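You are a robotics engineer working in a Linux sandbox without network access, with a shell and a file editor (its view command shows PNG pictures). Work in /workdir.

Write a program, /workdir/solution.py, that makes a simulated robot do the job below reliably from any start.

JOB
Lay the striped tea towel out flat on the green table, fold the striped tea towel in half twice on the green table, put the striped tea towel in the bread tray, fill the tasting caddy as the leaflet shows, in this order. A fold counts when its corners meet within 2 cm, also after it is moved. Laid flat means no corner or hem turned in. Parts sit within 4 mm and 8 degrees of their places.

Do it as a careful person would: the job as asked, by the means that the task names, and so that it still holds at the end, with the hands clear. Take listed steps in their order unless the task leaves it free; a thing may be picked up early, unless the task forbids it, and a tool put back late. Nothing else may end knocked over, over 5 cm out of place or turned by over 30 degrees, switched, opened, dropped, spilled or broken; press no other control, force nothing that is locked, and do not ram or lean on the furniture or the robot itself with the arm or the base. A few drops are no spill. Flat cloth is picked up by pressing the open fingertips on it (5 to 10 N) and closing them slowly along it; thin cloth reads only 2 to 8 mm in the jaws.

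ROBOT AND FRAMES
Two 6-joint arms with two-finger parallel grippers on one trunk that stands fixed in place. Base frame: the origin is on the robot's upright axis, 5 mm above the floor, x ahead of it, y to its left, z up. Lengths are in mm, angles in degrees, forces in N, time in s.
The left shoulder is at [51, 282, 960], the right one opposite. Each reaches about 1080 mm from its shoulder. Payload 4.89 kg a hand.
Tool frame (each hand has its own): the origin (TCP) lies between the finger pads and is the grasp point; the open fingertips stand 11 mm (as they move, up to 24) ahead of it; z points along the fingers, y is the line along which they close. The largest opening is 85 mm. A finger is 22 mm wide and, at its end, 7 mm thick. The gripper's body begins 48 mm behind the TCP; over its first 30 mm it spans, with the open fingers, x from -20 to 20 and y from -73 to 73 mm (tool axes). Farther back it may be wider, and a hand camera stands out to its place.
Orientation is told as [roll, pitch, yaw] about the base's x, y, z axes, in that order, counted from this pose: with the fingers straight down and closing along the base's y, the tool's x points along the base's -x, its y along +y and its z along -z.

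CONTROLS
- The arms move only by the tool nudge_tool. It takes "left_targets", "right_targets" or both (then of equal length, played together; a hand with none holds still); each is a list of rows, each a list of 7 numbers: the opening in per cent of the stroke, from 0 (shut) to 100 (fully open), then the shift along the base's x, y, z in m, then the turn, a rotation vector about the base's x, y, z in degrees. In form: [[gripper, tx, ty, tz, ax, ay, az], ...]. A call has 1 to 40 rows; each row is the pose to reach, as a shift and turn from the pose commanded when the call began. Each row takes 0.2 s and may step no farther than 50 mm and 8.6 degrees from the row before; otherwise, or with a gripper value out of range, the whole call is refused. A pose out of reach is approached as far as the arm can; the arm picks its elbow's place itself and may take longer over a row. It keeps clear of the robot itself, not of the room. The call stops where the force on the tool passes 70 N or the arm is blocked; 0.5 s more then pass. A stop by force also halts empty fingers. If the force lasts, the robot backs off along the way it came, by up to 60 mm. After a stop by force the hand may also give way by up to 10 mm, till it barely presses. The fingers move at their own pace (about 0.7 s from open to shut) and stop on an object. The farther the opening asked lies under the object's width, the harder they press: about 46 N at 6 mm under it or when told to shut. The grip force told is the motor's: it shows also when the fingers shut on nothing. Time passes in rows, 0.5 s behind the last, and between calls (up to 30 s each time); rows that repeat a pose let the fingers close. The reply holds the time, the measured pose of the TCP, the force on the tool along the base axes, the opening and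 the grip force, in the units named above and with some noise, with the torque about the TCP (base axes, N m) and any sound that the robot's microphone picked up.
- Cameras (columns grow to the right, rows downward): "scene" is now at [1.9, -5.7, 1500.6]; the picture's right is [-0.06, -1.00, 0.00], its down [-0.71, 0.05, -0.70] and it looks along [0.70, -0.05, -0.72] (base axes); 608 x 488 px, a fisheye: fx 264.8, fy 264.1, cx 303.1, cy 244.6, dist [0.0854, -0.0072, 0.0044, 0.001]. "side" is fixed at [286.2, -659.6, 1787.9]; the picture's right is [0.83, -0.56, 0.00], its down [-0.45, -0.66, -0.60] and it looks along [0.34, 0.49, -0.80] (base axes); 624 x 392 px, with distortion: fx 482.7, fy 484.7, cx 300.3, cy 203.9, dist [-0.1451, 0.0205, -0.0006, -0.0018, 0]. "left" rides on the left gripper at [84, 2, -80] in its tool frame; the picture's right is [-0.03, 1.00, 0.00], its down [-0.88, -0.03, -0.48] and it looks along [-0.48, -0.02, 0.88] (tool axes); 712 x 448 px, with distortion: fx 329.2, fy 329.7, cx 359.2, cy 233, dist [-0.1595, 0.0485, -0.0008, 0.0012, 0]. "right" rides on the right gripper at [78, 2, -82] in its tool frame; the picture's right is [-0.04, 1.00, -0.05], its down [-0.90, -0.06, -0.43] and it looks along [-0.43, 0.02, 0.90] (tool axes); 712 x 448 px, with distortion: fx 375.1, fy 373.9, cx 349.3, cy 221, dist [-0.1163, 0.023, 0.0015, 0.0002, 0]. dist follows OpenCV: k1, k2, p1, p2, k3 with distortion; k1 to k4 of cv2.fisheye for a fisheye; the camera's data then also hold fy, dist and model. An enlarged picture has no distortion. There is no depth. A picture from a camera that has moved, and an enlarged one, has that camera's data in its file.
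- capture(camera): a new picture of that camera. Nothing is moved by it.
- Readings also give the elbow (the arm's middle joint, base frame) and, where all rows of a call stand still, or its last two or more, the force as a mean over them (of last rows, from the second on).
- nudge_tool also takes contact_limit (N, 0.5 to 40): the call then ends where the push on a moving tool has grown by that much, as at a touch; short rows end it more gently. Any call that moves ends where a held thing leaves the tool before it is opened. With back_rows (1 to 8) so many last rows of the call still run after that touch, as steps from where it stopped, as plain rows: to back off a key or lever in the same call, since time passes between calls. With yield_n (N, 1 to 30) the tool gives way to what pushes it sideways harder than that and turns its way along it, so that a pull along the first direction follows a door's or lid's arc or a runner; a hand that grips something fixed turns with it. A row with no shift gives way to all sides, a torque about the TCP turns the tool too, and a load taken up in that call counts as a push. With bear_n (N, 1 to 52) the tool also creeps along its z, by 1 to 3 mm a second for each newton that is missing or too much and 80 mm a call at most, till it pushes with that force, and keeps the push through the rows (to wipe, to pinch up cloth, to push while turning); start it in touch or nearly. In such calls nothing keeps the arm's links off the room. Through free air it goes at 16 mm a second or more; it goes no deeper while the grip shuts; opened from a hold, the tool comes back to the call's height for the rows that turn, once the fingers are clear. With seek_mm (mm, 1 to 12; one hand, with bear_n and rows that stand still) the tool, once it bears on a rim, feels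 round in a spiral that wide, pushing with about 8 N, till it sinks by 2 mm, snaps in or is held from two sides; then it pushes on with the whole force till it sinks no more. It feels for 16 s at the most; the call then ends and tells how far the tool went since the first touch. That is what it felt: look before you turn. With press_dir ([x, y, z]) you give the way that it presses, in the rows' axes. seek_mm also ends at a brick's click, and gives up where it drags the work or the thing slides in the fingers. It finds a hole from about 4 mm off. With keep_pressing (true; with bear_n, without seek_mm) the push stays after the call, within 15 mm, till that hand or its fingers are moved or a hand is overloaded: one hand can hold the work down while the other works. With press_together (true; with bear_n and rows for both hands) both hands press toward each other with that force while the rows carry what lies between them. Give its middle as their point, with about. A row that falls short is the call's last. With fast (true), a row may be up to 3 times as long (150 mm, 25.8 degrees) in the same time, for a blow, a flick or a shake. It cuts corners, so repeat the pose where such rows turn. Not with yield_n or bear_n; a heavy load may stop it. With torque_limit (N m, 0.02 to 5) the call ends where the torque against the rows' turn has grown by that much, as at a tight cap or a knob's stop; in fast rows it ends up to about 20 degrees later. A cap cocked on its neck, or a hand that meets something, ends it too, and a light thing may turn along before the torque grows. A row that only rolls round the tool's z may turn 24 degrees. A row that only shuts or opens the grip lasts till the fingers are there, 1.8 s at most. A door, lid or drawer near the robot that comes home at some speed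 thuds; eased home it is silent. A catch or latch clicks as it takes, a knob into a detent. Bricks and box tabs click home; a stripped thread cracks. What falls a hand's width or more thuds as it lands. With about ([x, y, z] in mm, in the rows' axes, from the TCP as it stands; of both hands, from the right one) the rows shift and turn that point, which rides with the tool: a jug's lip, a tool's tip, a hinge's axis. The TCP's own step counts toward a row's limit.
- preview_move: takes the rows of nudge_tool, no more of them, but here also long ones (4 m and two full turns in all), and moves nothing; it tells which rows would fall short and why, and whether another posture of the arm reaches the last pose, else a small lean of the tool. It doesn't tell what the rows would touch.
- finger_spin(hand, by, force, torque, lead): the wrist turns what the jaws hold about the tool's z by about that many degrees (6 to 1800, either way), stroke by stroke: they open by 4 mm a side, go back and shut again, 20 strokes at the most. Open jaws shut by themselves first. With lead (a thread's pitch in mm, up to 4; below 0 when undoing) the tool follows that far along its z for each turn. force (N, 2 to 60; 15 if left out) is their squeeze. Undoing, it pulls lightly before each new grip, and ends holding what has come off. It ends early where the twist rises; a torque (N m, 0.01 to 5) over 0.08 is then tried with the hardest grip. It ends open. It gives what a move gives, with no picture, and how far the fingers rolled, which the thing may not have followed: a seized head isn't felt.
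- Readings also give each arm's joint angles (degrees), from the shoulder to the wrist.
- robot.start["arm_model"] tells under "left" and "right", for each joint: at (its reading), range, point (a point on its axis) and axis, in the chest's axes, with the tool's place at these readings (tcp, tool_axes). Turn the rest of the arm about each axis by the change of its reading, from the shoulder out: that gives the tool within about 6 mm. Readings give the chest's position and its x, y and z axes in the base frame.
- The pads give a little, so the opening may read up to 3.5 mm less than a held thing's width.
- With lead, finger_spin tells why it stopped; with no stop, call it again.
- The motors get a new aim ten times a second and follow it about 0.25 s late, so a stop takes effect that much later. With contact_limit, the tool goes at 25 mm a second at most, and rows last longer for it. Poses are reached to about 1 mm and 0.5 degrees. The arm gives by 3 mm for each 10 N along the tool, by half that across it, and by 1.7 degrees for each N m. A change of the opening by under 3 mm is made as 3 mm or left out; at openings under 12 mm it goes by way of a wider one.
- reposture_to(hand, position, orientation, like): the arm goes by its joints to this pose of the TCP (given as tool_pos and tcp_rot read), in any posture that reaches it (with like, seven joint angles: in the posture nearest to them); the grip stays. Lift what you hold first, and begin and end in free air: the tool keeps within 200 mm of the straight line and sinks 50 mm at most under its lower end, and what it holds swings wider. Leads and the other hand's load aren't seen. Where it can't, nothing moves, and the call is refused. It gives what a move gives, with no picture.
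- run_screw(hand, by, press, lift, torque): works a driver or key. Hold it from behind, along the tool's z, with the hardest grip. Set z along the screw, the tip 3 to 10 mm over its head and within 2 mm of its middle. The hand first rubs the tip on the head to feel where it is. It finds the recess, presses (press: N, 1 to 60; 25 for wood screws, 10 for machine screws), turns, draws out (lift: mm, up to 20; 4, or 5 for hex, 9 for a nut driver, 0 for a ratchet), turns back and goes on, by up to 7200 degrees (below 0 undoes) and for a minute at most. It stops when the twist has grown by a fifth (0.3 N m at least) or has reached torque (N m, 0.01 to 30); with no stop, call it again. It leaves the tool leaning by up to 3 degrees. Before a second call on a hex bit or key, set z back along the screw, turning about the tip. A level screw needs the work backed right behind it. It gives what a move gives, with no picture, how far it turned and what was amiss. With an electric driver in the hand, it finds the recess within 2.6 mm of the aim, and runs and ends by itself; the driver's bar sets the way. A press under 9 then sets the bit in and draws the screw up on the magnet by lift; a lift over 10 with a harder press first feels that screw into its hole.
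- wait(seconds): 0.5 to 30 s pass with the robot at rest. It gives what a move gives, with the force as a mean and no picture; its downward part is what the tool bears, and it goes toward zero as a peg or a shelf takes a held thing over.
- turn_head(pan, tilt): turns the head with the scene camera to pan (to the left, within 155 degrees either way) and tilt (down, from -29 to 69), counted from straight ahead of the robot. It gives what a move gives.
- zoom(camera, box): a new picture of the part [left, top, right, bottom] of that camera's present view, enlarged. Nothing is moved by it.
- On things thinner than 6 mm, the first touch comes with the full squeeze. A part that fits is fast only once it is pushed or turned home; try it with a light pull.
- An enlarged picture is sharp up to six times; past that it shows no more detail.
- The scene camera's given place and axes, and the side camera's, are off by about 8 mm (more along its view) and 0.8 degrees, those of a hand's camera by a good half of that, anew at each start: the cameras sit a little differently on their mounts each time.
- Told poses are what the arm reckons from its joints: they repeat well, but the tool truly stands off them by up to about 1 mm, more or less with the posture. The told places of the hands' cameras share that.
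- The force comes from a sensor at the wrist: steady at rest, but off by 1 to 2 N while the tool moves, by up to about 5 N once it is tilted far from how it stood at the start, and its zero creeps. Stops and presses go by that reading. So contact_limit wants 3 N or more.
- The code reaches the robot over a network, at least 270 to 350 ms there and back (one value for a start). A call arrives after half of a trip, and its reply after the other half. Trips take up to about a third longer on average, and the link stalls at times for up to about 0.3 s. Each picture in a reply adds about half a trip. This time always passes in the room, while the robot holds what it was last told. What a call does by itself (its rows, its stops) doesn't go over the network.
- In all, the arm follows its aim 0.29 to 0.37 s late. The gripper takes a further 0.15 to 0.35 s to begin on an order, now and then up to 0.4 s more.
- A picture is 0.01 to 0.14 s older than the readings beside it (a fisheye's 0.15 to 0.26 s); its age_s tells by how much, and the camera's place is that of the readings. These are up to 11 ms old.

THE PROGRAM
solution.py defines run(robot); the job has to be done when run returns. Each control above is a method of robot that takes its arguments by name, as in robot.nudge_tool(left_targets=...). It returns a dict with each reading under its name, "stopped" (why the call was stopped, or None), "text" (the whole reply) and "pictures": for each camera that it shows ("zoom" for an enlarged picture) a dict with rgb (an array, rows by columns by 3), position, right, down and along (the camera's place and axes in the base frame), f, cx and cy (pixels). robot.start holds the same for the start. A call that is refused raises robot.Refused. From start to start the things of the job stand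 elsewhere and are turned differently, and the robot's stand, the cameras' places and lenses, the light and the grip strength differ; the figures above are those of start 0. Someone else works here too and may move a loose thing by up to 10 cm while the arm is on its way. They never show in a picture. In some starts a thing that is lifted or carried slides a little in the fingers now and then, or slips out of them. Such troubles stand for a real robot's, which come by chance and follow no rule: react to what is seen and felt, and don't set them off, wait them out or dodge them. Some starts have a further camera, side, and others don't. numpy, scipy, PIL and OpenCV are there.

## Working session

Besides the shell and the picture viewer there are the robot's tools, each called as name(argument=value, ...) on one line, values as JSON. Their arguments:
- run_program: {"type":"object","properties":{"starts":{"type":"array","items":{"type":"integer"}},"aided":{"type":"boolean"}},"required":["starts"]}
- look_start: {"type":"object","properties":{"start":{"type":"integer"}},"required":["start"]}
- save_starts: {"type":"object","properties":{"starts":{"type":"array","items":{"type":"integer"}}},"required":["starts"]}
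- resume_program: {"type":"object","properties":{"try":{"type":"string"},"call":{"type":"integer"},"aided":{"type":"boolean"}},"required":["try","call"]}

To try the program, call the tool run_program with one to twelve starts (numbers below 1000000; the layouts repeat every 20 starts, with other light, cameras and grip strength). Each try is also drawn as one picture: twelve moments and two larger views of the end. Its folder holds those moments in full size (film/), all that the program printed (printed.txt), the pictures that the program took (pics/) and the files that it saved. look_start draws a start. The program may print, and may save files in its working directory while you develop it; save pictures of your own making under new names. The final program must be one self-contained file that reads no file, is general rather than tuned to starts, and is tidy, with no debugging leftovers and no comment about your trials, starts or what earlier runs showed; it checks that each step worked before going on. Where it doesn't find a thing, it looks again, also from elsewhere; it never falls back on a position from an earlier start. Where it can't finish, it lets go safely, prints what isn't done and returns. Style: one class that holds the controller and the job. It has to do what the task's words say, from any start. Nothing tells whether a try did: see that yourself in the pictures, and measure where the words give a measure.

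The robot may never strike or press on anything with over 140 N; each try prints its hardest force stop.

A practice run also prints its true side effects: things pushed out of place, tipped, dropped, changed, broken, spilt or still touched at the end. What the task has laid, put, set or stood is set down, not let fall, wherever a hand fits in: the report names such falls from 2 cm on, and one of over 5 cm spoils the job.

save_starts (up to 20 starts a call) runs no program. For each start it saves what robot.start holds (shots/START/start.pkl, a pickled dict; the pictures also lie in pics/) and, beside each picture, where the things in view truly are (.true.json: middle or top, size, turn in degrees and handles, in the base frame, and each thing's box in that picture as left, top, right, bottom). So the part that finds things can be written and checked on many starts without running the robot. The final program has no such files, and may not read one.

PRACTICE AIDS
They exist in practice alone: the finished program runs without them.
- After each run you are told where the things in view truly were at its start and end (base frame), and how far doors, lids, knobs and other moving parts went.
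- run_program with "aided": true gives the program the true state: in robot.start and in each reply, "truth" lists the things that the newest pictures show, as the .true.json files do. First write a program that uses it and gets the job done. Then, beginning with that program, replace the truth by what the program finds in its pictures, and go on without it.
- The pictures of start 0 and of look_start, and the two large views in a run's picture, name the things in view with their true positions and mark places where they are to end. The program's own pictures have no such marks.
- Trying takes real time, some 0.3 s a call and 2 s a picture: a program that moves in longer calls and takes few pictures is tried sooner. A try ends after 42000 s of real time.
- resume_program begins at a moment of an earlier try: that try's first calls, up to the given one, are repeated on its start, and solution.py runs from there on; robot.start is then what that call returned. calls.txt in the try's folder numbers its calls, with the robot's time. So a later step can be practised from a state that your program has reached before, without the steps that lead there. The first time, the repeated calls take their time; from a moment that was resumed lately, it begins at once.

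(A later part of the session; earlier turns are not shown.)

```bash
cd /workdir && cat fin90.py && python3 fin90.py; cat t107.py; cat dj.py; cat dev.py
```

```text
import numpy as np, itertools
E={161:([[818,491,752],[827,494,743],[822,493,743],[820,496,750]],740,-111),
162:([[695,388,750],[694,390,754],[690,377,752],[696,388,747]],746,-103),
163:([[709,427,746],[710,419,740],[711,427,742],[711,428,744]],736,-104),
164:([[702,316,748],[706,325,748],[703,318,750],[704,314,746]],745,-98),
165:([[788,341,751],[788,343,758],[786,342,759],[787,336,749]],748,-122),
166:([[640,391,753],[644,382,744],[646,389,746],[640,389,747]],742,-92),
167:([[738,235,737],[742,233,758],[738,241,741],[739,234,739]],736,-86),
168:([[706,489,749],[716,469,740],[714,479,744],[707,481,748]],739,-80),
169:([[739,400,755],[747,400,754],[750,394,751],[735,387,759]],749,-103),
170:([[786,371,749],[803,372,755],[787,365,750],[793,375,744]],743,-99),
171:([[710,540,746],[708,546,748],[710,542,750],[715,535,745]],744,-81),
177:([[701,272,749],[701,274,757],[701,272,758],[703,267,747]],746,-67)}
if __name__=='__main__':
  for k,(C,z,a) in E.items():
    C=np.array(C,float); t=np.radians(a+90); R=np.array([[np.cos(t),np.sin(t),0],[-np.sin(t),np.cos(t),0],[0,0,1]])
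    L=(C-[*C[C[:,2].argmin(),:2],z])@R.T
    P=list(itertools.combinations(range(4),2))
    print(k,'max3d %.1f max2d %.1f'%(max(np.linalg.norm(C[i]-C[j]) for i,j in P),max(np.linalg.norm((C[i]-C[j])[:2]) for i,j in P)),{f'{i}{j}':round(float(np.linalg.norm(C[i]-C[j]))) for i,j in P},L.round().astype(int).tolist())
161 max3d 13.1 max2d 9.5 {'01': 13, '02': 10, '03': 6, '12': 5, '13': 10, '23': 8} [[-7, -6, 12], [0, 0, 3], [-4, -3, 3], [-7, -1, 10]]
162 max3d 13.7 max2d 13.6 {'01': 5, '02': 12, '03': 3, '12': 14, '13': 8, '23': 13} [[-1, 0, 4], [-2, 1, 8], [-3, -12, 6], [0, 0, 1]]
163 max3d 10.0 max2d 9.1 {'01': 10, '02': 4, '03': 3, '12': 8, '13': 10, '23': 2} [[-3, 8, 10], [0, 0, 4], [-1, 8, 6], [-1, 9, 8]]
164 max3d 11.4 max2d 11.2 {'01': 10, '02': 3, '03': 3, '12': 8, '13': 11, '23': 6} [[-2, 2, 3], [0, 11, 3], [-2, 4, 5], [0, 0, 1]]
165 max3d 11.7 max2d 7.1 {'01': 7, '02': 8, '03': 5, '12': 2, '13': 11, '23': 12} [[-2, 5, 3], [-3, 6, 10], [-4, 5, 11], [0, 0, 1]]
166 max3d 13.3 max2d 9.8 {'01': 13, '02': 9, '03': 6, '12': 8, '13': 9, '23': 6} [[-4, 9, 11], [0, 0, 2], [2, 7, 4], [-4, 7, 5]]
167 max3d 21.5 max2d 8.9 {'01': 21, '02': 7, '03': 2, '12': 19, '13': 19, '23': 7} [[0, 0, 1], [4, -2, 22], [0, 6, 5], [1, -1, 3]]
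168 max3d 24.1 max2d 22.4 {'01': 24, '02': 14, '03': 8, '12': 11, '13': 17, '23': 8} [[-6, 21, 10], [0, 0, 1], [0, 10, 5], [-7, 13, 9]]
169 max3d 18.4 max2d 17.7 {'01': 8, '02': 13, '03': 14, '12': 7, '13': 18, '23': 18} [[-12, 3, 6], [-4, 5, 5], [0, 0, 2], [-13, -10, 10]]
170 max3d 18.2 max2d 17.5 {'01': 18, '02': 6, '03': 9, '12': 18, '13': 15, '23': 13} [[-6, -5, 6], [10, -1, 12], [-4, -11, 7], [0, 0, 1]]
171 max3d 13.4 max2d 13.0 {'01': 7, '02': 4, '03': 7, '12': 5, '13': 13, '23': 10} [[-4, 6, 2], [-5, 12, 4], [-4, 8, 6], [0, 0, 1]]
177 max3d 12.4 max2d 7.3 {'01': 8, '02': 9, '03': 6, '12': 2, '13': 12, '23': 12} [[0, 5, 3], [1, 7, 11], [0, 5, 12], [0, 0, 1]]
from rp import *
from keys import keys
def stages(run):
    j,views=surveyed(run); 
    f=f'runs/{run}/mapped.pkl'
    if not os.path.exists(f):
        j.map_table(views); j.plan_bed(); pickle.dump({k:x for k,x in j.__dict__.items() if k!='robot' and not callable(x)},open(f,'wb'))
    j.__dict__.update(pickle.load(open(f,'rb'))); j.parts=[]
    j.tray=(j.tray[0]+30*heading(j.ahead+90),*j.tray[1:])
    ns=[int(os.path.basename(f).split('_')[0]) for f in keys('runs/'+run)]
    have={(int(os.path.basename(f).split('_')[0]),'left' in os.path.basename(f)) for f in j.robot.files}
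    pairs=[n for n,l in sorted(have) if l and (n+1,False) in have and ns[0]<=n<ns[4]]
    return j,ns,pairs
if __name__=='__main__':
  ims=[]
  for run in sys.argv[1:]:
    j,ns,pairs=stages(run)
    for cam in(0,1):
      row=[]
      for n in pairs:
        v=j.view(n+cam)
        P=j.spot(0,j.bed)+grid((-190,-440),(190,40),1.)[...,::-1]*[-1,-1]@np.array([heading(j.ahead),heading(j.ahead+90)])
        row.append(label(sample(v,at(P,j.floor+2))[0],f'{run[-3:]} {n+cam}'))
      ims+=(row+[row[0]*0]*7)[:5] if 0 else [row[k] for k in (0,1,3,4,5)]
  sheet('v/a.png',ims,5)
"""dev subclass with logging"""
from core import *
from dev import *
def towel_img(j,t,C=None):
    P=grid(t['low'],t['low']+659.5); S=[sample(v,at(P,j.floor+NAP)) for v in t['views']]
    w=np.array([s[1]+1e-3 for s in S])[...,None]; im=((np.array([s[0] for s in S])*w).sum(0)/w.sum(0)).astype(np.uint8)
    im=np.ascontiguousarray(im)
    for p in (outline(t['mask']).astype(int)[::3] if t['mask'].any() else []): im[p[1],p[0]]=(255,255,0)
    for c in t['tips']:
        if c['likeness']>.25:
            q=(c['point']-t['low']).astype(int); cv2.line(im,tuple(q),tuple((q+30*heading(c['short'])).astype(int)),(255,0,255),1)
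            cv2.putText(im,f"{c['likeness']*100:.0f}",tuple((q+-22*heading(c['inward'])+[-14,5]).astype(int)),0,.45,(0,0,0),1)
    if C is not None:
        for k,p in enumerate(C):
            q=(p[:2]-t['low']).astype(int); cv2.circle(im,tuple(q),3,(0,0,255),-1); cv2.putText(im,str(k),tuple(q+4),0,.45,(0,0,255),1)
    return im[110:550,50:560]
class J(TeaTable):
    nsee=0; ndbg=0; film=('taut',)
    def C(s): return np.array(s.robot.thing('towel')[0]['own_corners']) if s.robot.truth and s.robot.thing('towel') else None
    def read_towel(s,*a,**k):
        t=super().read_towel(*a,**k); s.nsee+=1
        kind='top' if len(a[0])>1 else 'one' if a[0][0]['origin'][2]>s.floor+330 else 'close'
        cv2.imwrite(f'see{s.nsee:02d}_{kind}.png',towel_img(s,t,s.C())[...,::-1])
        pickle.dump(({'views':t['views']},s.C()),open(f'see{s.nsee:02d}.pkl','wb')); save(s,f'see{s.nsee:02d}')
        s.robot.log('TC',kind,tc(s) if s.C() is not None else None,s.C() is not None and [s.robot.thing('towel')[0][k] for k in('lies_open','top_z')])
        return t
    limit=4500
    def see_towel(s,*a):
        if time.time()-s.robot.t0>s.limit and s.done==0: raise Trouble('dev time limit')
        return super().see_towel(*a)
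    def debug(s,name,*a):
        s.robot.log('DBG',name,short(a))
        if name not in s.film: return
        s.nsee+=1
        if not hasattr(s,'sv'): s.sv=make_view(s.robot.capture(camera='scene')['pictures']['scene']); s.sv['rgb']=s.sv['rgb'][:1,:1]
        m=np.mean([s.pose(h)[0] for h in s.holders() or HANDS],0)
        p=project(s.sv,at(m,(m[2]+s.floor)/2)); b=(np.r_[p-75,p+75]).astype(int).tolist()
        cv2.imwrite(f'see{s.nsee:02d}_{name}.png',s.robot.zoom(camera='scene',box=b)['pictures']['zoom']['rgb'][...,::-1])
        if s.C() is not None: s.robot.log('TC',name,tc(s))
trace(TeaTable,'inspect','locate','plan_righting','grasp','carry_part','survey','pinch','take_tip','fetch_corner','trail','unfurl','lay_out','take_overhang','shift_tray','see_things','is_spread','put_in_tray','fill_caddy','slide','rub','sweep','square','halve')

def resume(robot,run,name,call,cls=None):
    r=Rec(robot); j=(cls or J)(r); keep={k:getattr(j,k) for k in('state','aim','opening')}
    restore(j,run,name,False); j.__dict__.update(keep); r.n+=call; j.nsee=0
    j.opening={h:0.0 if j.gap(h)<10 else j.gap(h) for h in HANDS}
    return r,j

def variant():
    for k in range(20):
        try: os.mkdir(f'/workdir/var/{k}'); print('variant',k); return k
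        except FileExistsError: pass
def tc(j):
    C=j.C(); return np.c_[j.on_table(C),C[:,2]-j.floor].round().astype(int).tolist()

def whole(robot):
    r=Rec(robot); j=J(r)
    try: j.work()
    finally: r.log('END done',j.done); save(j,'end')
"""development helpers: recorder, loader"""
import pickle,glob,json,time,os,sys,cv2,numpy as np
def load_core():
    ns={}
    for f in sorted(glob.glob('/workdir/src/*.py')): pass
    src=''.join(open(f).read() for f in sorted(glob.glob('/workdir/src/*.py')))
    open('/workdir/core.py','w').write(src)
class Rec:
    cap=1e9
    def __init__(s,robot):
        s._r=robot; s.start=dict(robot.start); s.Refused=robot.Refused; s.n=0; s.t0=time.time()
        if 'arm_model' not in s.start: s.start['arm_model']=pickle.load(open('/workdir/shots/0/start.pkl','rb'))['arm_model']
        s.truth=s.start.get('truth'); s.f=open('log.txt','a'); s.npic=0
        if 'left_tool_pos' not in s.start: s.start.update(robot.wait(seconds=0.5)); s.n+=1
        if not all(h in s.start.get('pictures',{}) for h in ('left','right')):
            s.start['pictures']={h:robot.capture(camera=h)['pictures'][h] for h in ('left','right')}; s.n+=2
    def log(s,*a):
        with np.printoptions(precision=1,suppress=True,linewidth=200): print(*a,file=s.f,flush=True)
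    def thing(s,name): return [t for t in s.truth if name in t['name']]
    def __getattr__(s,name):
        def call(**kw):
            if time.time()-s.t0>s.cap: s.cap+=120; raise TimeoutError('dev cap')
            t=time.time(); r=getattr(s._r,name)(**kw); s.n+=1
            if r.get('truth'): s.truth=r['truth']
            m=f"#{s.n} {name} t={r.get('clock')} real={time.time()-s.t0:.0f}"
            if name=='nudge_tool':
                for h in ('left','right'):
                    if h+'_targets' in kw: m+=f" {h[0].upper()}[{len(kw[h+'_targets'])}] {r[h+'_tool_pos']} {[round(x) for x in r[h+'_tcp_rot']]} F{r[h+'_wrist_force']} g{r[h+'_finger_gap']}"
                m+=' '+str({k:v for k,v in kw.items() if 'targets' not in k} or '')
                if r['stopped']: m+=' STOP '+r['stopped'][:90]
                extra=[l for l in r['text'].split('\n') if not l.startswith(('left_','right_','clock','chest','head','left joints','right joints')) and l.strip() and l not in (r['stopped'] or '')]
                if extra and not r['stopped']: m+=' TXT '+' | '.join(extra)[:200]
            elif name in('capture','zoom'):
                m+=f" {kw['camera']} pic{s.npic}"; s.npic+=1
                if r.get('truth') and s.thing('towel'): T=s.thing('towel')[0]; m+=f" TRUE {np.array(T['own_corners']).astype(int).tolist()} open {T['lies_open']} top {T['top_z']}"
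            s.log(m)
            with open('replies.pkl','ab') as f: pickle.dump((name,kw,{**r,'pictures':{c:{**p,'rgb':cv2.imencode('.png',p['rgb'],[cv2.IMWRITE_PNG_COMPRESSION,1])[1]} for c,p in r.get('pictures',{}).items()}}),f)
            return r
        return call
def pics(run):
    out=[]
    for f in sorted(glob.glob(run+'/pics/*.png'),key=lambda f:int(os.path.basename(f).split('_')[0])):
        if os.path.basename(f).startswith('000'): continue
        out.append(f)
    return out
def pic(f):
    p=json.load(open(f[:-4]+'.json')); p['rgb']=cv2.imread(f)[...,::-1].copy(); return p
def replies(run):
    out=[]
    with open(run+'/replies.pkl','rb') as f:
        while True:
            try: out.append(pickle.load(f))
            except EOFError: return out
def sheet(name,ims,cols,rgb=True):
    H=max(i.shape[0] for i in ims); W=max(i.shape[1] for i in ims)
    ims=[np.dstack([i]*3) if i.ndim==2 else i for i in ims]
    ims=[np.pad(i,((0,H-i.shape[0]+2),(0,W-i.shape[1]+2),(0,0))) for i in ims]
    ims+=[ims[0]*0]*(-len(ims)%cols)
    im=np.vstack([np.hstack(ims[i:i+cols]) for i in range(0,len(ims),cols)]).astype(np.uint8)
    cv2.imwrite(name,im[...,::-1] if rgb else im)
def label(im,t,p=(4,16)):
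    im=np.ascontiguousarray(im); cv2.putText(im,str(t),p,0,.55,(255,0,255),2); return im
def offline(cls=None):
    import core,types
    st=pickle.load(open('/workdir/shots/0/start.pkl','rb'))
    return (cls or core.TeaTable)(types.SimpleNamespace(start=st,log=lambda *a:None))
def sub(f,a,b,n=1):
    p=glob.glob(f'/workdir/src/{f}*.py')[0]; s=open(p).read(); assert s.count(a)>=1 and (n==0 or s.count(a)==n),(f,a,s.count(a)); open(p,'w').write(s.replace(a,b)); load_core()
def redef(f,code):
    """replace (or append) the functions given in code in src file f"""
    import re
    p=glob.glob(f'/workdir/src/{f}*.py')[0]; s=open(p).read()
    ind=re.search(r'^( *)def ',code,re.M).group(1)
    for part in re.split(rf'^(?={ind}def )',code,flags=re.M):
        if not part.strip(): continue
        name=re.match(r' *def (\w+)',part).group(1); part=part.rstrip('\n')+'\n'
        m=re.search(rf'^{ind}def {name}\(.*\n(?:\n*{ind}    .*\n)*',s,re.M)
        s=s[:m.start()]+part+s[m.end():] if m else s+('\n' if ind else '\n\n')+part
    open(p,'w').write(s); load_core()
def undef(f,*names):
    import re
    p=glob.glob(f'/workdir/src/{f}*.py')[0]; s=open(p).read()
    for name in names:
        m=re.search(rf'(?<=\n)\n+^( {{0,4}})def {name}\(.*\n(?:\n*\1    .*\n)*',s,re.M); s=s[:m.start()]+s[m.end():]
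    open(p,'w').write(s); load_core()

def decode(r): return {**r,'pictures':{c:{**p,'rgb':cv2.imdecode(p['rgb'],1)} for c,p in r['pictures'].items()}}
def save(j,name):
    pickle.dump({**{k:v for k,v in j.__dict__.items() if k!='robot' and not callable(v)},'ncall':j.robot.n},open(f'state_{name}.pkl','wb')); j.robot.log('STATE',name,'call',j.robot.n)
def restore(j,run,name,live=True):
    d=pickle.load(open(f'/workdir/runs/{run}/state_{name}.pkl','rb'))
    if live: j.robot.n+=d['ncall']
    j.__dict__.update(d); return j
def startno(): return int(os.getcwd().split('start')[-1].split('_')[0])
def trace(cls,*names):
    for n in names:
        def w(self,*a,_f=getattr(cls,n),_n=n,**k):
            t=time.process_time(); r=_f(self,*a,**k); self.robot.log('>>',_n,str(short(a))[:420],'=',short(r),f'cpu {time.process_time()-t:.1f}'); return r
        setattr(cls,n,w)
def short(x):
    if isinstance(x,dict): return {k:short(v) for k,v in x.items() if k not in('rgb',)} if 'rgb' not in x else 'view'
    if isinstance(x,(list,tuple)): return [short(v) for v in x]
    if isinstance(x,np.ndarray): return np.round(x.astype(float),1).tolist() if x.size<9 else 'arr'
    if isinstance(x,(float,np.floating)): return round(float(x),2)
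    if isinstance(x,(np.bool_,np.integer)): return x.item()
    return x
if __name__=='__main__': load_core()
```

```bash
cd /workdir && cat src/a_head.py src/m_motion.py
```

```text
"""Lay a tea towel flat, fold it twice, put it in the bread tray and fill the tasting caddy.

Lengths are in mm and angles in degrees, in the base frame, unless a name says otherwise.
"""
import functools
import itertools

import cv2
import numpy as np
from scipy import ndimage, optimize
from scipy.spatial.transform import Rotation

STEPS = ("lay the towel flat", "fold it twice", "put it in the bread tray", "fill the tasting caddy")
HANDS = ("left", "right")
SIDE = {"left": 1.0, "right": -1.0}
OTHER = {"left": "right", "right": "left"}
UP = np.array([0.0, 0.0, 1.0])
FINGERS_DOWN = np.diag([-1.0, 1.0, -1.0])
CELL = 2.5
LEVELS = np.array([6.0, 26.0, 36.0, 56.0, 90.0, 130.0, 175.0, 240.0, 330.0])


class Trouble(Exception):
    """A step of the job could not be done."""


# ---------------------------------------------------------------- geometry

def unit(v):
    v = np.asarray(v, float)
    return v / max(np.linalg.norm(v), 1e-9)


def dist(a, b):
    return float(np.linalg.norm(np.asarray(a, float) - b))


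def heading(angle):
    return np.array([np.cos(np.radians(angle)), np.sin(np.radians(angle))])


def bearing(v):
    return float(np.degrees(np.arctan2(v[1], v[0])))


def across(v):
    return np.array([-v[1], v[0]])


def wrap(angle, period=360.0):
    return (angle + period / 2) % period - period / 2


def at(xy, z):
    """Points of the plane, put at a height."""
    xy = np.asarray(xy, float)[..., :2]
    return np.concatenate([xy, np.broadcast_to(z, xy.shape[:-1])[..., None]], axis=-1)


def turn(rotvec):
    return Rotation.from_rotvec(rotvec, degrees=True).as_matrix()


def turn_between(a, b):
    return Rotation.from_matrix(b @ a.T).as_rotvec(degrees=True)


def attitude(yaw=0.0, lean=0.0, toward=0.0):
    """Tool axes: fingers down and turned by yaw, then leant so that they point toward a bearing."""
    return turn(-lean * at(across(heading(toward)), 0.0)) @ turn(yaw * UP) @ FINGERS_DOWN


def raised(hold, height):
    """A hold (see TeaTable.hold) that is so much higher."""
    return hold + height * np.eye(6)[2]


def tip_reach(opening):
    """How far the fingertips stand ahead of the TCP."""
    return float(np.interp(opening, [0, 35, 55, 70, 85], [24.0, 23.5, 20.5, 16.5, 11.0]))


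@functools.lru_cache(64)
def finger_balls(opening):
    """Both fingers as balls (x, y, z, radius) in the tool frame."""
    half, tip = opening / 2, tip_reach(opening)
    shape = [(6, half + 4, tip - 5, 5.5), (5, half + 6, tip - 18, 7), (4, half + 9, tip - 32, 10),
             (0, half + 18, tip - 50, 18), (0, 38 + 0.18 * opening, -60, 22)]
    return np.unique([(a * x, b * y, z, r) for x, y, z, r in shape for a in (1, -1) for b in (1, -1)], axis=0)


# ---------------------------------------------------------------- cameras

def project(view, points):
    """Pixels of base-frame points; points that the lens cannot see land far outside the picture."""
    q = (np.asarray(points, float) - view["origin"]) @ view["axes"].T
    depth = np.maximum(q[..., 2], 1e-6)
    x, y = q[..., 0] / depth, q[..., 1] / depth
    r2 = np.minimum(x * x + y * y, 1e4)
    k = view["dist"]
    if view["fisheye"]:
        r = np.sqrt(r2) + 1e-12
        t = np.arctan(r)
        gain = t * np.polyval([k[3], k[2], k[1], k[0], 1.0], t * t) / r
        u, v = x * gain, y * gain
    else:
        gain = np.polyval([k[4], k[1], k[0], 1.0], r2)
        u = x * gain + 2 * k[2] * x * y + k[3] * (r2 + 2 * x * x)
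        v = y * gain + k[2] * (r2 + 2 * y * y) + 2 * k[3] * x * y
    pixels = np.stack([u, v], axis=-1) * view["focal"] + view["centre"]
    return np.where((r2 > (30.0 if view["fisheye"] else 3.0))[..., None], -1e4, pixels)


def rays(view, pixels):
    """Unit directions, in the base frame, of pixels."""
    pixels = np.asarray(pixels, float).reshape(-1, 1, 2)
    lens = np.diag([*view["focal"], 1.0])
    lens[:2, 2] = view["centre"]
    if view["fisheye"]:
        flat = cv2.fisheye.undistortPoints(pixels, lens, view["dist"])
    else:
        flat = cv2.undistortPointsIter(pixels, lens, view["dist"], None, None, (cv2.TERM_CRITERIA_COUNT, 30, 0))
    directions = at(flat[:, 0], 1.0) @ view["axes"]
    return directions / np.linalg.norm(directions, axis=1, keepdims=True)


def make_view(picture, error=np.zeros(6)):
    """A picture with its camera model; error is the mount's shift and turn in the camera's axes."""
    axes = np.array([picture["right"], picture["down"], picture["along"]], float)
    return {"rgb": np.asarray(picture["rgb"], np.uint8),
            "origin": np.asarray(picture["position"], float) + error[:3] @ axes,
            "axes": turn(error[3:]) @ axes,
            "focal": np.array([picture["f"], picture.get("fy", picture["f"])], float),
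            "centre": np.array([picture["cx"], picture["cy"]], float),
            "dist": np.asarray(picture.get("dist", np.zeros(5)), float),
            "fisheye": picture.get("model") == "fisheye"}


def sample(view, points, image=None):
    """What the picture shows at a 2-D array of base-frame points, and which of them it covers."""
    image = view["rgb"] if image is None else image
    pixels = project(view, points).astype(np.float32)
    seen = np.all((pixels >= 0) & (pixels <= np.array(image.shape[1::-1]) - 1), axis=-1)
    if "hidden" in view:
        seen &= cv2.remap(view["hidden"], pixels, None, cv2.INTER_NEAREST) == 0
    return cv2.remap(image, pixels, None, cv2.INTER_LINEAR), seen


def grid(low, high, step=1.0):
    """Plane points of a map whose columns run along x and whose rows run along y."""
    return np.stack(np.meshgrid(np.arange(low[0], high[0], step), np.arange(low[1], high[1], step)), axis=-1)


def ball_gap(a, b):
    """The least distance between two sets of balls (x, y, z, radius)."""
    return float((np.linalg.norm(a[:, None, :3] - b[:, :3], axis=-1) - a[:, None, 3] - b[:, 3]).min())


class TeaTable:
    """The controller of both arms and the job."""

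    def __init__(self, robot):
        self.robot = robot
        self.state = dict(robot.start)
        self.aim = {hand: self.pose(hand) for hand in HANDS}
        self.opening = {hand: min(self.gap(hand), 85.0) for hand in HANDS}
        self.arm = {hand: self.measure_arm(hand) for hand in HANDS}
        self.mount = {camera: np.zeros(6) for camera in (*HANDS, "scene")}
        self.cells = grid((400, -800), (1350, 850), CELL)
        self.top = np.ones(self.cells.shape[:2], bool)
        self.floor = 750.0
        self.scale = 1.0
        self.parts, self.fumbled = [], None
        self.edge = self.ahead = self.breadth = self.leaflet = self.verge = self.neighbours = None
        self.tray = self.caddy = self.bed = self.bed_depth = None
        self.tray_leeway = 38.0
        self.done = self.misses = 0
        self.facing = dict.fromkeys(HANDS, 0.0)

    # ------------------------------------------------------------ arms

    def pose(self, hand):
        axes = Rotation.from_euler("xyz", self.state[hand + "_tcp_rot"], degrees=True).as_matrix()
        return np.array(self.state[hand + "_tool_pos"], float), axes @ FINGERS_DOWN

    def gap(self, hand):
        return float(self.state[hand + "_finger_gap"])

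    def force(self, hand):
        return np.array(self.state[hand + "_wrist_force"], float)

    def measure_arm(self, hand):
        """The arm's link lengths and the place of its camera."""
        model = self.robot.start["arm_model"][hand]
        point, axis = np.array(model["point"]), np.array(model["axis"])
        upper, lower = (np.linalg.norm(np.cross(point[a] - point[b], axis[1])) for a, b in ((1, 3), (3, 4)))
        position, axes = self.pose(hand)
        camera = self.robot.start["pictures"][hand]
        return {"base": point[0] + self.state["chest position"], "upper": upper, "lower": lower,
                "offset": (point[5] - point[0]) @ axis[1],
                "wrist": abs((point[6] - point[5]) @ axis[5]),
                "tool": abs((point[5] - model["tcp"]) @ axis[6]),
                "camera": (np.array(camera["position"]) - 14 * np.array(camera["along"]) - position) @ axes}

    def play(self, rows, **options):
        """Send rows of (position, axes, opening) for one or both hands; tell whether they ran to the end."""
        count = len(next(iter(rows.values())))
        for first in range(0, max(count - 1, 1), 39):
            batch = {hand: rows[hand][first:first + 40] for hand in rows}
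            targets = {hand + "_targets": [[float(np.clip(opening / 0.85, 0, 100)),
                                            *((position - self.aim[hand][0]) / 1000).tolist(),
                                            *turn_between(self.aim[hand][1], axes).tolist()]
                                           for position, axes, opening in batch[hand]] for hand in batch}
            self.state.update(self.robot.nudge_tool(**targets, **options))
            short = False
            for hand in batch:
                position, axes, self.opening[hand] = batch[hand][-1]
                reached, reached_axes = self.pose(hand)
                off = max(dist(position, reached) / 2.5, np.linalg.norm(turn_between(axes, reached_axes)) / 1.5)
                short |= off > 2 and "bear_n" not in options
                share = 1.0 if off > 1 or self.state["stopped"] else 0.3
                self.aim[hand] = (position + share * (reached - position),
                                  turn(share * turn_between(axes, reached_axes)) @ axes)
            if short or self.state["stopped"]:
                return False
        return True

    def move(self, paths, speed=220.0, settle=0, **options):
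        """Lead hands together through equally many (position, axes, opening) waypoints; None keeps a value."""
        rows = {hand: [] for hand in paths}
        last = {hand: (*self.aim[hand], self.opening[hand]) for hand in paths}
        for waypoints in zip(*paths.values()):
            goal = {hand: tuple(old if new is None else new for old, new in zip(last[hand], waypoint))
                    for hand, waypoint in zip(paths, waypoints)}
            spin = {hand: turn_between(last[hand][1], goal[hand][1]) for hand in paths}
            count = int(max(max(dist(goal[hand][0], last[hand][0]) / (0.2 * speed),
                                np.linalg.norm(spin[hand]) / 7.5) for hand in paths)) + 1
            for hand in paths:
                shift = goal[hand][0] - last[hand][0]
                rows[hand] += [(last[hand][0] + shift * k / count, turn(spin[hand] * k / count) @ last[hand][1],
                                goal[hand][2]) for k in range(1, count + 1)]
            last = goal
        return self.play({hand: rows[hand] + rows[hand][-1:] * settle for hand in rows}, **options)

    def wrist_joints(self, hand, position, axes):
        """The three wrist joints' places at a tool pose, from the tool inward."""
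        arm = self.arm[hand]
        last = position - arm["tool"] * axes[:, 2]
        out = (last - arm["base"])[:2]
        swing = np.degrees(np.arcsin(np.clip(arm["offset"] / np.linalg.norm(out), -1, 1)))
        normal = at(across(heading(bearing(out) - swing)), 0.0)
        middle = last - arm["wrist"] * unit(np.cross(axes[:, 2], normal))
        return last, middle, middle - arm["offset"] * normal

    def slack(self, hand, position, axes):
        """How much farther the arm could stretch at a tool pose."""
        arm = self.arm[hand]
        return arm["upper"] + arm["lower"] - dist(self.wrist_joints(hand, position, axes)[2], arm["base"])

    def outward(self, hand, place):
        """The bearing of a place from the arm's base."""
        return bearing(place[:2] - self.arm[hand]["base"][:2])

    def balls(self, hand, position, axes, opening):
        """Hand, wrist and the end of the forearm at a tool pose, as balls (x, y, z, radius)."""
        arm = self.arm[hand]
        tool = np.vstack([finger_balls(opening), [*arm["camera"], 27],
                          [(0, 0, -z, r) for z, r in ((75, 36), (115, 55), (160, 42), (200, 42), (248, 48))]])
        last, middle, first = self.wrist_joints(hand, position, axes)
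        span = min(dist(first, arm["base"]), arm["upper"] + arm["lower"])
        inward = unit(arm["base"] - first)
        cosine = (span ** 2 + arm["lower"] ** 2 - arm["upper"] ** 2) / (2 * span * arm["lower"])
        forearm = cosine * inward + np.sqrt(max(1 - cosine ** 2, 0)) * unit(UP - inward[2] * inward)
        wrist = [(last + middle) / 2, middle, (middle + first) / 2, *(first + k * forearm for k in (0, 70, 140, 210))]
        return np.vstack([np.c_[position + tool[:, :3] @ axes.T, tool[:, 3]], np.c_[wrist, np.full(len(wrist), 50.0)]])

    def fingertips(self, place, height, axes, opening):
        """The waypoint that has the fingertips' lowest edge at this height over a place on the table."""
        overhang = 11 * abs(axes[2, 0]) + (opening / 2 + 7) * abs(axes[2, 1])
        return at(place, self.floor + height + overhang) - tip_reach(opening) * axes[:, 2], axes, opening

    def travel(self, goals, height=130.0, **options):
        """Bring hands to waypoints by way of a height over the table, turning each wrist within its range."""
        paths = {}
        spins = {hand: self.wrist_yaw(hand, *goal[:2]) - self.wrist_yaw(hand, *self.aim[hand])
                 for hand, goal in goals.items()}
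        shares = np.linspace(0, 1, 3 + int(max(map(abs, spins.values())) / 23))
        for hand, (position, axes, opening) in goals.items():
            start, start_axes = self.aim[hand]
            lifted, over = (at(p, max(p[2], self.floor + height)) for p in (start, position))
            tilt = turn_between(start_axes, turn(-spins[hand] * UP) @ axes)
            paths[hand] = []
            for share in shares:
                between = turn(share * spins[hand] * UP) @ turn(share * tilt) @ start_axes
                point = lifted + share * (over - lifted)
                while self.slack(hand, point, between) < 6:
                    point = point + 4 * unit(self.arm[hand]["base"] - point) * [1, 1, 0.2]
                paths[hand].append((point, between, opening if share else None))
            paths[hand].append((position, None, None))
        return self.move(paths, **options) and self.arrived(goals)

    def arrived(self, goals):
        return all(dist(self.pose(hand)[0], goal[0]) < 4 for hand, goal in goals.items())

    def rest(self, hand):
        """A waypoint out of the way of the other arm and of the head's view."""
        return self.arm[hand]["base"] + [420, SIDE[hand] * 110, 110], attitude(), 85.0

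    def retire(self, hand):
        if dist(self.aim[hand][0], self.rest(hand)[0]) > 20:
            self.travel({hand: self.rest(hand)})

    def look(self, camera, around=None):
        """A new view with the table's shade; with base-frame points given, one that is enlarged on them."""
        view = self.tinted(self.unmasked(camera, self.robot.capture(camera=camera)["pictures"][camera]))
        if around is None:
            return view
        pixels = np.clip(project(view, around), 0, view["rgb"].shape[1::-1])
        box = np.r_[np.floor(pixels.min(axis=0)), np.ceil(pixels.max(axis=0))].astype(int)
        if min(box[2:] - box[:2]) < 20:
            return view
        return self.tinted(self.unmasked(camera, self.robot.zoom(camera=camera, box=box.tolist())["pictures"]["zoom"]))

    def unmasked(self, camera, picture, stance=None):
        """The view of a picture, without the parts that the camera's own fingers and the other arm hide."""
        view = make_view(picture, self.mount[camera])
        if camera in HANDS:
            stance = stance or self.stance()
            position, axes, opening = stance[camera]
            view["hidden"] = np.zeros(view["rgb"].shape[:2], np.uint8)
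            half, tip = opening / 2, tip_reach(opening)
            finger = [(14, half - 3, tip + 3), (14, half + 12, tip + 3), (15, half - 3, tip - 40), (16, half + 24, tip - 40)]
            links = finger[2:] + [(22, 5, -50), (22, 76, -50), (20, half + 35, tip - 48)]
            bodies = [np.array([(a * x, side * y, z) for x, y, z in shape for a in (1, -1)]) @ axes.T + position
                      for shape, side in itertools.product((finger, links), (1, -1))]
            sphere = np.vstack([np.roll(at(ring(16), 0.0), k, axis=1) for k in range(3)])
            bodies += [ball[:3] + 1.15 * ball[3] * sphere for ball in self.balls(OTHER[camera], *stance[OTHER[camera]])]
            for pixels in (project(view, body) for body in bodies):
                if (pixels[:, 0] > -1e3).sum() > 2:
                    cv2.fillConvexPoly(view["hidden"], cv2.convexHull(pixels[pixels[:, 0] > -1e3].astype(np.int32)), 1)
        return view

    def wrist_yaw(self, hand, position, axes):
        """The tool's yaw, counted without a jump over the range of the arm's last joint."""
        straight = self.straight(hand, position, axes)
        return straight + wrap(bearing([axes[1, 1] - axes[0, 0], -axes[1, 0] - axes[0, 1]]) - straight)

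    def straight(self, hand, position, axes):
        """The yaw at which the arm's last joint is in the middle of its range."""
        return self.outward(hand, self.wrist_joints(hand, position, axes)[2])

    def stance(self):
        """Both hands' poses and openings."""
        return {hand: (*self.pose(hand), self.gap(hand)) for hand in HANDS}
```

```bash
cd /workdir && cat src/q_cloth.py src/d_towel.py
```

```text
    # ------------------------------------------------------------ handling cloth
    # A "hold" is the fingertips' x, y and height over the table, the yaw, and the lean as a plane vector.

    def waypoint(self, hold, opening):
        return self.fingertips(hold[:2], hold[2], attitude(hold[3], np.hypot(*hold[4:]), bearing(hold[4:])), opening)

    def hold(self, hand):
        """The hold that a hand has now."""
        position, axes = self.aim[hand]
        tip = position + tip_reach(self.opening[hand]) * axes[:, 2]
        height = position[2] - self.fingertips(tip, 0.0, axes, self.opening[hand])[0][2]
        lean = np.degrees(np.arccos(min(-axes[2, 2], 1.0))) * unit(axes[:2, 2])
        return np.array([*tip[:2], height, self.wrist_yaw(hand, position, axes), *lean])

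    def ease(self, holds, before, ground):
        """Lean the hands, near to what the holds wish, so that they reach and keep off each other and the things."""
        def leant(leans):
            return {hand: np.r_[holds[hand][:4], lean] for hand, lean in zip(holds, leans.reshape(-1, 2))}

        def faults(leans):
            poses = {hand: (*self.aim[hand], self.opening[hand]) for hand in HANDS}
            poses.update({hand: self.waypoint(hold, self.opening[hand]) for hand, hold in leant(leans).items()})
            balls = {hand: self.balls(hand, *poses[hand]) for hand in HANDS}
            short = [22 - ball_gap(*balls.values())]
            for hand in holds:
                bulk = balls[hand][balls[hand][:, 3] > 20]
                short += [2 * (14 - self.slack(hand, *poses[hand][:2])),
                          10 - (bulk[:, 2] - bulk[:, 3] - self.floor - ground[self.cell_of(bulk)]).min()]
            return np.r_[np.maximum(short, 0), 0.15 * (leans - wish), 0.15 * (leans - start)]

        wish, start = (np.concatenate([source[hand][4:] for hand in holds]) for source in (holds, before))
        return leant(optimize.least_squares(faults, start + 0.1, xtol=1e-3, ftol=1e-3, max_nfev=25).x)

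    def lead(self, tracks, **options):
        """Lead the fingertips through equally many holds, over what is in their way; tell whether they got there."""
        ground = cv2.dilate(self.relief(self.parts), disc(30 / CELL))
        ground[self.on_table(self.cells)[..., 0] < -45] = -500
        lowest = 1.25 * cv2.dilate(self.relief(self.parts), disc(18 / CELL))
        last = eased = {hand: self.hold(hand) for hand in tracks}
        paths = {hand: [] for hand in tracks}
        for holds in zip(*tracks.values()):
            change = {hand: np.asarray(hold) - last[hand] for hand, hold in zip(tracks, holds)}
            count = 1 + int(max(max(np.linalg.norm(c[:3]) / 80, abs(c[3]) / 15) for c in change.values()))
            for left in range(count, 0, -1):
                clear = {}
                for hand in tracks:
                    step = change[hand] / count
                    last = {**last, hand: last[hand] + step}
                    near = last[hand][:2] + np.linspace(-1, left > 1, 17)[:, None] * step[:2]
                    clear[hand] = np.r_[last[hand][:2], max(last[hand][2], *lowest[self.cell_of(near)]), last[hand][3:]]
                eased = self.ease(clear, eased, ground)
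                for hand in tracks:
                    paths[hand].append(self.waypoint(eased[hand], self.opening[hand]))
        return self.move(paths, **options) and self.arrived({hand: path[-1] for hand, path in paths.items()})

    def pinch_choices(self, hand, place, yaw, strict, room):
        """The holds in which a hand can pinch at a place, as (cost, hold, balls), the best first."""
        choices = []
        for spin, lean in itertools.product(range(-180, 180, 15), (0, 12, -12, 22, -22, 30, -30, -38)):
            pose = self.fingertips(place, 2.0, attitude(yaw + spin, lean, yaw + spin), PINCH)
            turned = self.wrist_yaw(hand, *pose[:2])
            if self.slack(hand, pose[0] + 50 * UP, pose[1]) > 8 and abs(turned - self.straight(hand, *pose[:2])) < 155:
                balls = self.balls(hand, *pose)
                free = self.clearance(room, balls)
                if free > 2:
                    cost = strict * abs(wrap(spin, 180)) + 0.05 * abs(spin) + 0.7 * abs(lean) + 3 * max(12 - free, 0)
                    choices.append((cost, np.array([*place, 0.0, turned, *lean * heading(turned)]), balls))
        return sorted(choices, key=lambda choice: choice[0])

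    def plan_pinch(self, spots, hands=HANDS, strict=0.3):
        """Hands and holds, in the order of one or two (place, yaw) spots, for pinching there; or None."""
        room, plans = self.room_map(self.relief(self.parts)), []
        for order in itertools.permutations(hands, len(spots)):
            crossed = -sum(SIDE[hand] * self.on_table(place)[1] for hand, (place, _) in zip(order, spots))
            if crossed > 60 and len(spots) > 1:
                continue
            choices = [self.pinch_choices(hand, *spot, strict, room) for hand, spot in zip(order, spots)]
            if len(spots) == 1:
                other = OTHER[order[0]]
                pose = (*self.aim[other], 0.0) if self.has_cloth(other) else self.rest(other)
                choices.append([(0.0, None, self.balls(other, *pose))])
            for pick in sorted(itertools.product(*choices), key=lambda p: p[0][0] + p[1][0]):
                if ball_gap(pick[0][2], pick[1][2]) > 16:
                    plans.append((pick[0][0] + pick[1][0] + 0.2 * crossed,
                                  {hand: choice[1] for hand, choice in zip(order, pick)}))
                    break
        return min(plans, key=lambda plan: plan[0], default=(0, None))[1]

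    def has_cloth(self, hand):
        return self.opening[hand] == 0 and self.gap(hand) > 0.45

    def pinch(self, holds, opening):
        """From above, press the open fingertips on the cloth and close them slowly; tell whether all have hold of it."""
        paths = {hand: [self.waypoint(raised(hold, height), opening) for height in (50, 13)]
                 for hand, hold in holds.items()}
        self.move(paths, speed=120)
        if not self.arrived({hand: path[-1] for hand, path in paths.items()}):
            return False
        openings = [opening] * 7 + [*np.arange(opening, 14, -7.5), 0.0, 0.0]
        self.play({hand: [(*self.aim[hand], width) for width in openings] for hand in holds}, **PRESS)
        return all(self.has_cloth(hand) for hand in holds)

    def let_go(self, hands, opening=PINCH):
        """Open the fingers and draw them out of the cloth."""
        holds = {hand: self.hold(hand) for hand in hands}
        self.move({hand: [self.waypoint(hold, opening)] for hand, hold in holds.items()}, settle=2)
        self.lead({hand: [hold + [*-share * hold[4:], height, 0, 0, 0] for share, height in ((0.8, 14), (1, 90))]
                   for hand, hold in holds.items()}, speed=80)

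    def hover(self, holds):
        """Bring open hands over their holds; a hand with nothing to do rests."""
        goals = {hand: self.rest(hand) for hand in HANDS if not self.has_cloth(hand)}
        for hand, hold in holds.items():
            goals[hand] = self.waypoint(hold + [-10, 35 * SIDE[hand], 125, 0, 0, 0], PINCH)
        self.travel(goals, settle=1)

    def holders(self):
        return [hand for hand in HANDS if self.has_cloth(hand)]

    def take_overhang(self, lefts, facing=None):
        """Grip cloth that stands over the table's near edge by its faces, which leaves no crease."""
        def lower_tip(hand, depth, height, opening):
            axes = attitude(self.ahead + self.facing[hand], EDGE_LEAN, self.ahead)
            upward = axes[:, 1] * np.sign(axes[2, 1])
            tip = at(self.spot(depth, lefts[hand]), self.floor + height)
            return tip + opening / 2 * upward - tip_reach(opening) * axes[:, 2], axes, opening

        def through(*stages, **options):
            return self.move({hand: [lower_tip(hand, *stage) for stage in stages] for hand in lefts}, **options)

        self.facing.update({hand: facing or -SIDE[hand] * 90 for hand in lefts})
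        if not self.travel({hand: lower_tip(hand, -45, 40, 76.0) for hand in lefts}):
            return False
        through((-45, -36, 76.0), (-16, -36, 76.0), speed=120)
        through((-4, -36, 76.0), speed=25, contact_limit=4)
        through((-4, 4, 76.0), speed=60)
        through(*[(-3, 9, opening) for opening in (66.0, 56.0, 46.0, 36.0, 26.0, 16.0, 0.0)], settle=2)
        return all(self.has_cloth(hand) for hand in lefts)

    def carry_line(self, holds, *stages, **options):
        """Lead hands as one through stages of (middle, height, turn from the holds, lean); tell whether all hold on."""
        middle = np.mean([hold[:2] for hold in holds.values()], axis=0)
        self.lead({hand: [np.array([*placed(hold[:2] - middle, place, spin), height, hold[3] + spin, *lean])
                          for place, height, spin, lean in stages] for hand, hold in holds.items()}, **options)
        return len(self.holders()) == len(holds)

    def poise(self, strokes, openings, spin=0.0):
        """Bring the fingertips just over the starts of strokes, leant to reach their ends; tell if they got there."""
        starts, ends = ({hand: np.array([*strokes[hand][k], height, self.hold(hand)[3] + turned, 0, 0]) for hand in HANDS}
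                        for k, height, turned in ((0, 13, -spin / 2), (-1, 50, spin / 2)))
        self.move({hand: [(None, None, openings.get(hand, 0.0))] for hand in HANDS})
        for hand, end in self.ease(ends, ends, np.zeros(self.top.shape)).items():
            starts[hand][4:] = 1.15 * end[4:]
        return self.lead({hand: [raised(hold, 50), hold] for hand, hold in starts.items()}, speed=180)

    def lift_off(self):
        self.move({hand: [(self.aim[hand][0] + 40 * UP, None, None), (self.aim[hand][0] + 60 * UP, None, 14.0)]
                   for hand in HANDS}, speed=120)

    def rub(self, strokes, spin=0.0):
        """Press both hands' shut fingers on the cloth and draw it along strokes of equally many points.

        From the strokes' second point on, the hands turn by spin.
        """
        if self.poise(strokes, {}, spin):
            legs = np.linalg.norm(np.diff(list(strokes.values()), axis=1), axis=-1).max(axis=0)
            rows = {}
            for hand, stroke in strokes.items():
                steps = np.zeros((len(stroke), 6))
                steps[:, :2], steps[1:, 3] = stroke - stroke[0], np.linspace(0, spin, len(legs))
                parts = [np.linspace(*steps[k:k + 2], 3 + int(leg / max(6, legs.sum() / (35 - 3 * len(legs)))))
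                         for k, leg in enumerate(legs)]
                rows[hand] = [self.waypoint(self.hold(hand) + step, 0.0) for step in np.vstack([steps[[0] * 5], *parts])]
            self.play(rows, **PRESS)
        self.lift_off()

    def sweep(self, corner, hem, side):
        """Hold the towel down with one hand, and with the other stroke open a corner that is turned up."""
        hand, holder = HANDS if hem @ heading(self.ahead + 90) < 0 else HANDS[::-1]
        inward = unit(hem + side)
        if self.poise({hand: [corner + 75 * inward], holder: [corner + 190 * hem + 70 * side]}, {holder: 24.0}):
            self.move({holder: [(None, None, None)]}, settle=7, keep_pressing=True, **PRESS)
            self.lead({hand: [np.r_[corner + way * inward, 5, self.hold(hand)[3:]] for way in (75, -10)]}, speed=40)
        self.lift_off()

    def slide(self, hand, start, goal, spin, opening=85.0):
        """Press open fingertips on the towel at a hold, and slide and turn it; a hand that holds it goes along."""
        if not self.travel({hand: self.waypoint(raised(start, 16), opening)}):
            return False
        for _ in range(3):
            self.move({hand: [(None, None, None)]}, settle=6, **PRESS)
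            if self.force(hand)[2] > 6.5:
                break
        shift = goal - start[:2]
        paths = {other: [(self.aim[other][0] + at(shift, 0.0), None, None)] for other in self.holders()}
        end = self.hold(hand) + [*shift, -len(paths), spin, 0, 0]
        self.move({**paths, hand: [self.waypoint(end, opening)]}, speed=50, **({} if paths else PRESS))
        self.move({hand: [(self.aim[hand][0] + 60 * UP, None, None)]}, speed=120)
        return True

    def slide_towel(self, middle, direction, goal, spin):
        """Slide and turn the towel with the left hand's fingertips, set in a line along a direction."""
        outward = self.outward("left", middle)
        yaw = wrap(direction + 90 + spin / 2 - outward, 180) + outward - spin / 2
        self.retire("right")
        self.slide("left", np.array([*middle, 0, yaw, 0, 0]), goal, spin)


# ---------------------------------------------------------------- the towel in pictures

TOWEL_LENGTH, TOWEL_WIDTH = 415.0, 285.0
TOWEL_SHAPE = 1.405  # length by width of its outline, at any size
STRIPE_PITCH, STRIPE_WIDTH = 47.5, 13.0
NAP = 5.0         # height of the cloth's face over the table
PINCH = 40.0      # opening from which the fingers gather cloth
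HIGH = 450.0      # height at which the towel hangs free from two hands
WIDEST = 405.0    # span that leaves a diagonal just slack
OVERHANG = 26.0   # how far a hem is slid over the table's edge to be gripped
TIP_OVERHANGS = (35.0, 45.0, 65.0, 85.0)  # the same for a corner, at first and after each miss
EDGE_LEAN = 48.0  # lean of the hand that grips it there
PACKET_GRIP = 0.35  # the folded towel is carried off its middle, or its loose corners would flop over
PRESS = {"bear_n": 10, "press_dir": [0, 0, -1]}


def tips(mask):
    """The convex points of an outline in a 1 mm map, as (point, bearing into the cloth, angle)."""
    line = ndimage.gaussian_filter1d(outline(mask), 1.5, axis=0, mode="wrap")
    back, on = (np.roll(line, shift, axis=0) - line for shift in (20, -20))
    first, second = (np.degrees(np.arctan2(v[:, 1], v[:, 0])) for v in (back, on))
    angle = (second - first) % 360
    peaks = np.flatnonzero((angle == ndimage.minimum_filter1d(angle, 25, mode="wrap")) & (angle < 168))
    return [(line[k], first[k] + angle[k] / 2, angle[k]) for k in peaks]


def match_corner(cloth, red, point, inward):
    """How well a tip looks like a true corner, with stripes along one hem, and the bearing of its short hem."""
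    along, over = np.meshgrid(np.arange(-10.0, 38, 4), np.arange(-11.0, 58, 2))
    inside = (along > 0) & (over > 0)
    nearness = np.exp(-np.hypot(along, over) / 45)
    apexes = point + grid((-4, -4), (5, 5), 2).reshape(-1, 2)
    matches = []
    for red_hem, side, swing in itertools.product((True, False), (1, -1), range(-24, 25, 6)):
        stripe = inside & ((over if red_hem else -over) % STRIPE_PITCH < STRIPE_WIDTH)
        long, short = inward + swing - side * 45, inward + swing + side * 45
        spots = apexes[:, None] + (along[..., None] * heading(long) + over[..., None] * heading(short)).reshape(-1, 2)
        has_cloth, has_red = (cv2.remap(image, spots.astype(np.float32), None, cv2.INTER_LINEAR) for image in (cloth, red))
        likeness = 1.0
        for region, seen in ((along < 0, 1 - has_cloth), (over < 0, 1 - has_cloth), (stripe, has_red),
                             (inside & ~stripe, has_cloth * (1 - has_red))):
            weights = (region * nearness).ravel()
            likeness = likeness * (seen @ weights) / weights.sum()
        matches.append((float(likeness.max()), short))
    return max(matches)


def quadrangle(mask):
    """The corners of the four straight lines that an outline follows best."""
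    line = outline(mask)
    corners = cv2.boxPoints(cv2.minAreaRect(line)).astype(float)
    for _ in range(2):
        sides = []
        for a, b in zip(corners, np.roll(corners, -1, axis=0)):
            along, off = placed(line - a, 0.0, -bearing(b - a)).T
            near = line[(abs(along / dist(a, b) - 0.5) < 0.45) & (abs(off) < 40)]
            sides.append(cv2.fitLine(near if len(near) > 5 else np.float32([a, b]), cv2.DIST_L1, 0, 0.01, 0.001)[:, 0])
        normals = [np.array([across(side[:2]) for side in pair]) for pair in zip(np.roll(sides, 1, axis=0), sides)]
        corners = np.array([np.linalg.lstsq(n, [n[0] @ a[2:], n[1] @ b[2:]], rcond=None)[0]
                            for n, a, b in zip(normals, np.roll(sides, 1, axis=0), sides)], float)
    return np.clip(corners, 0, len(mask))


def hem_point(towel, inside, direction):
    """Where a straight way from a point inside leaves the cloth."""
    line, cloth = along_line(towel, "mask", inside, inside + 300 * direction)
    return line[np.argmax(cloth < 0.5)]


def skew(corners):
    """By how much a quadrangle is out of square; below 0 where the diagonal from corner 1 to 3 is the shorter."""
    a, b, c, d = corners
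    return wrap(bearing(c + d - a - b) + 90 - bearing(a + d - b - c), 180)


def read_tips(mask, red, low):
    """The tips of the towel's outline, each with the bearings of the cloth behind it and of its short hem."""
    cloth, found = np.argwhere(mask)[:, ::-1], []
    for point, inward, angle in tips(mask):
        likeness, short = match_corner(mask.astype(np.float32), red, point, inward)
        behind = cloth[np.linalg.norm(cloth - point, axis=1) < 55].mean(axis=0)
        found.append({"point": low + point, "inward": bearing(behind - point), "angle": angle,
                      "likeness": likeness, "short": short})
    return found


def stripe_hull(mask, red, depth):
    """The cloth before the table's edge, which is told from the floor by its stripes only."""
    stripes = ndimage.binary_propagation(red & mask & (depth < 30), mask=red & (depth < 30))
    hull = np.zeros(mask.shape, np.uint8)
    if (stripes & (depth < 0)).any():
        cv2.fillConvexPoly(hull, cv2.convexHull(np.int32(np.argwhere(stripes)[:, ::-1])), 1)
    return (hull > 0) & (depth < 5)


def cloth_points(towel, margin=0):
    """The points of the table that the towel covers, so far inside its outline."""
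    return towel["low"] + np.argwhere(shrink(towel["mask"], margin))[:, ::-1]


def along_line(towel, layer, start, end):
    """The points of a line, and what one of the towel's maps holds there."""
    line = np.linspace(start, end, int(dist(start, end)) + 2)
    return line, cv2.remap(towel[layer].astype(np.float32), np.float32([line - towel["low"]]), None, cv2.INTER_LINEAR)[0]


def side_lengths(corners):
    """The lengths of a quadrangle's left and right side, and of its near and far side."""
    a, b, c, d = corners
    return np.array([[dist(a, d), dist(b, c)], [dist(a, b), dist(d, c)]])


def with_hems(corners):
    """A quadrangle's corners, each with the directions of its short and its long hem."""
    return [(corner, unit(corners[k ^ 1] - corner), unit(corners[3 - k] - corner)) for k, corner in enumerate(corners)]


def borders(towel, left, right):
    """How much farther the cloth reaches at a short hem's left and right end than its six stripes account for."""
    along = unit(right - left)
    cloth, red = (np.mean([along_line(towel, layer, left - 25 * along + inward, right + 25 * along + inward)[1]
                           for inward in np.outer(range(8, 45, 3), across(along))], axis=0) for layer in ("mask", "red"))
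    labels, count = ndimage.label(ndimage.binary_opening(red > 0.3, iterations=2))
    if count != 6:
        return np.zeros(2)
    stripes = np.ravel(ndimage.center_of_mass(red, labels, range(1, 7))) + 0.5
    first, last = 50 - cloth[:50].sum(), len(cloth) - 50 + cloth[-50:].sum()
    red_left = stripes[0] - first < last - stripes[-1]
    inner = stripes[1:] if red_left else stripes[:-1]
    middle = inner.mean() - (STRIPE_WIDTH if red_left else -STRIPE_WIDTH) / 2
    return np.array([middle - first, last - middle]) - 3 * np.diff(inner).mean()
```

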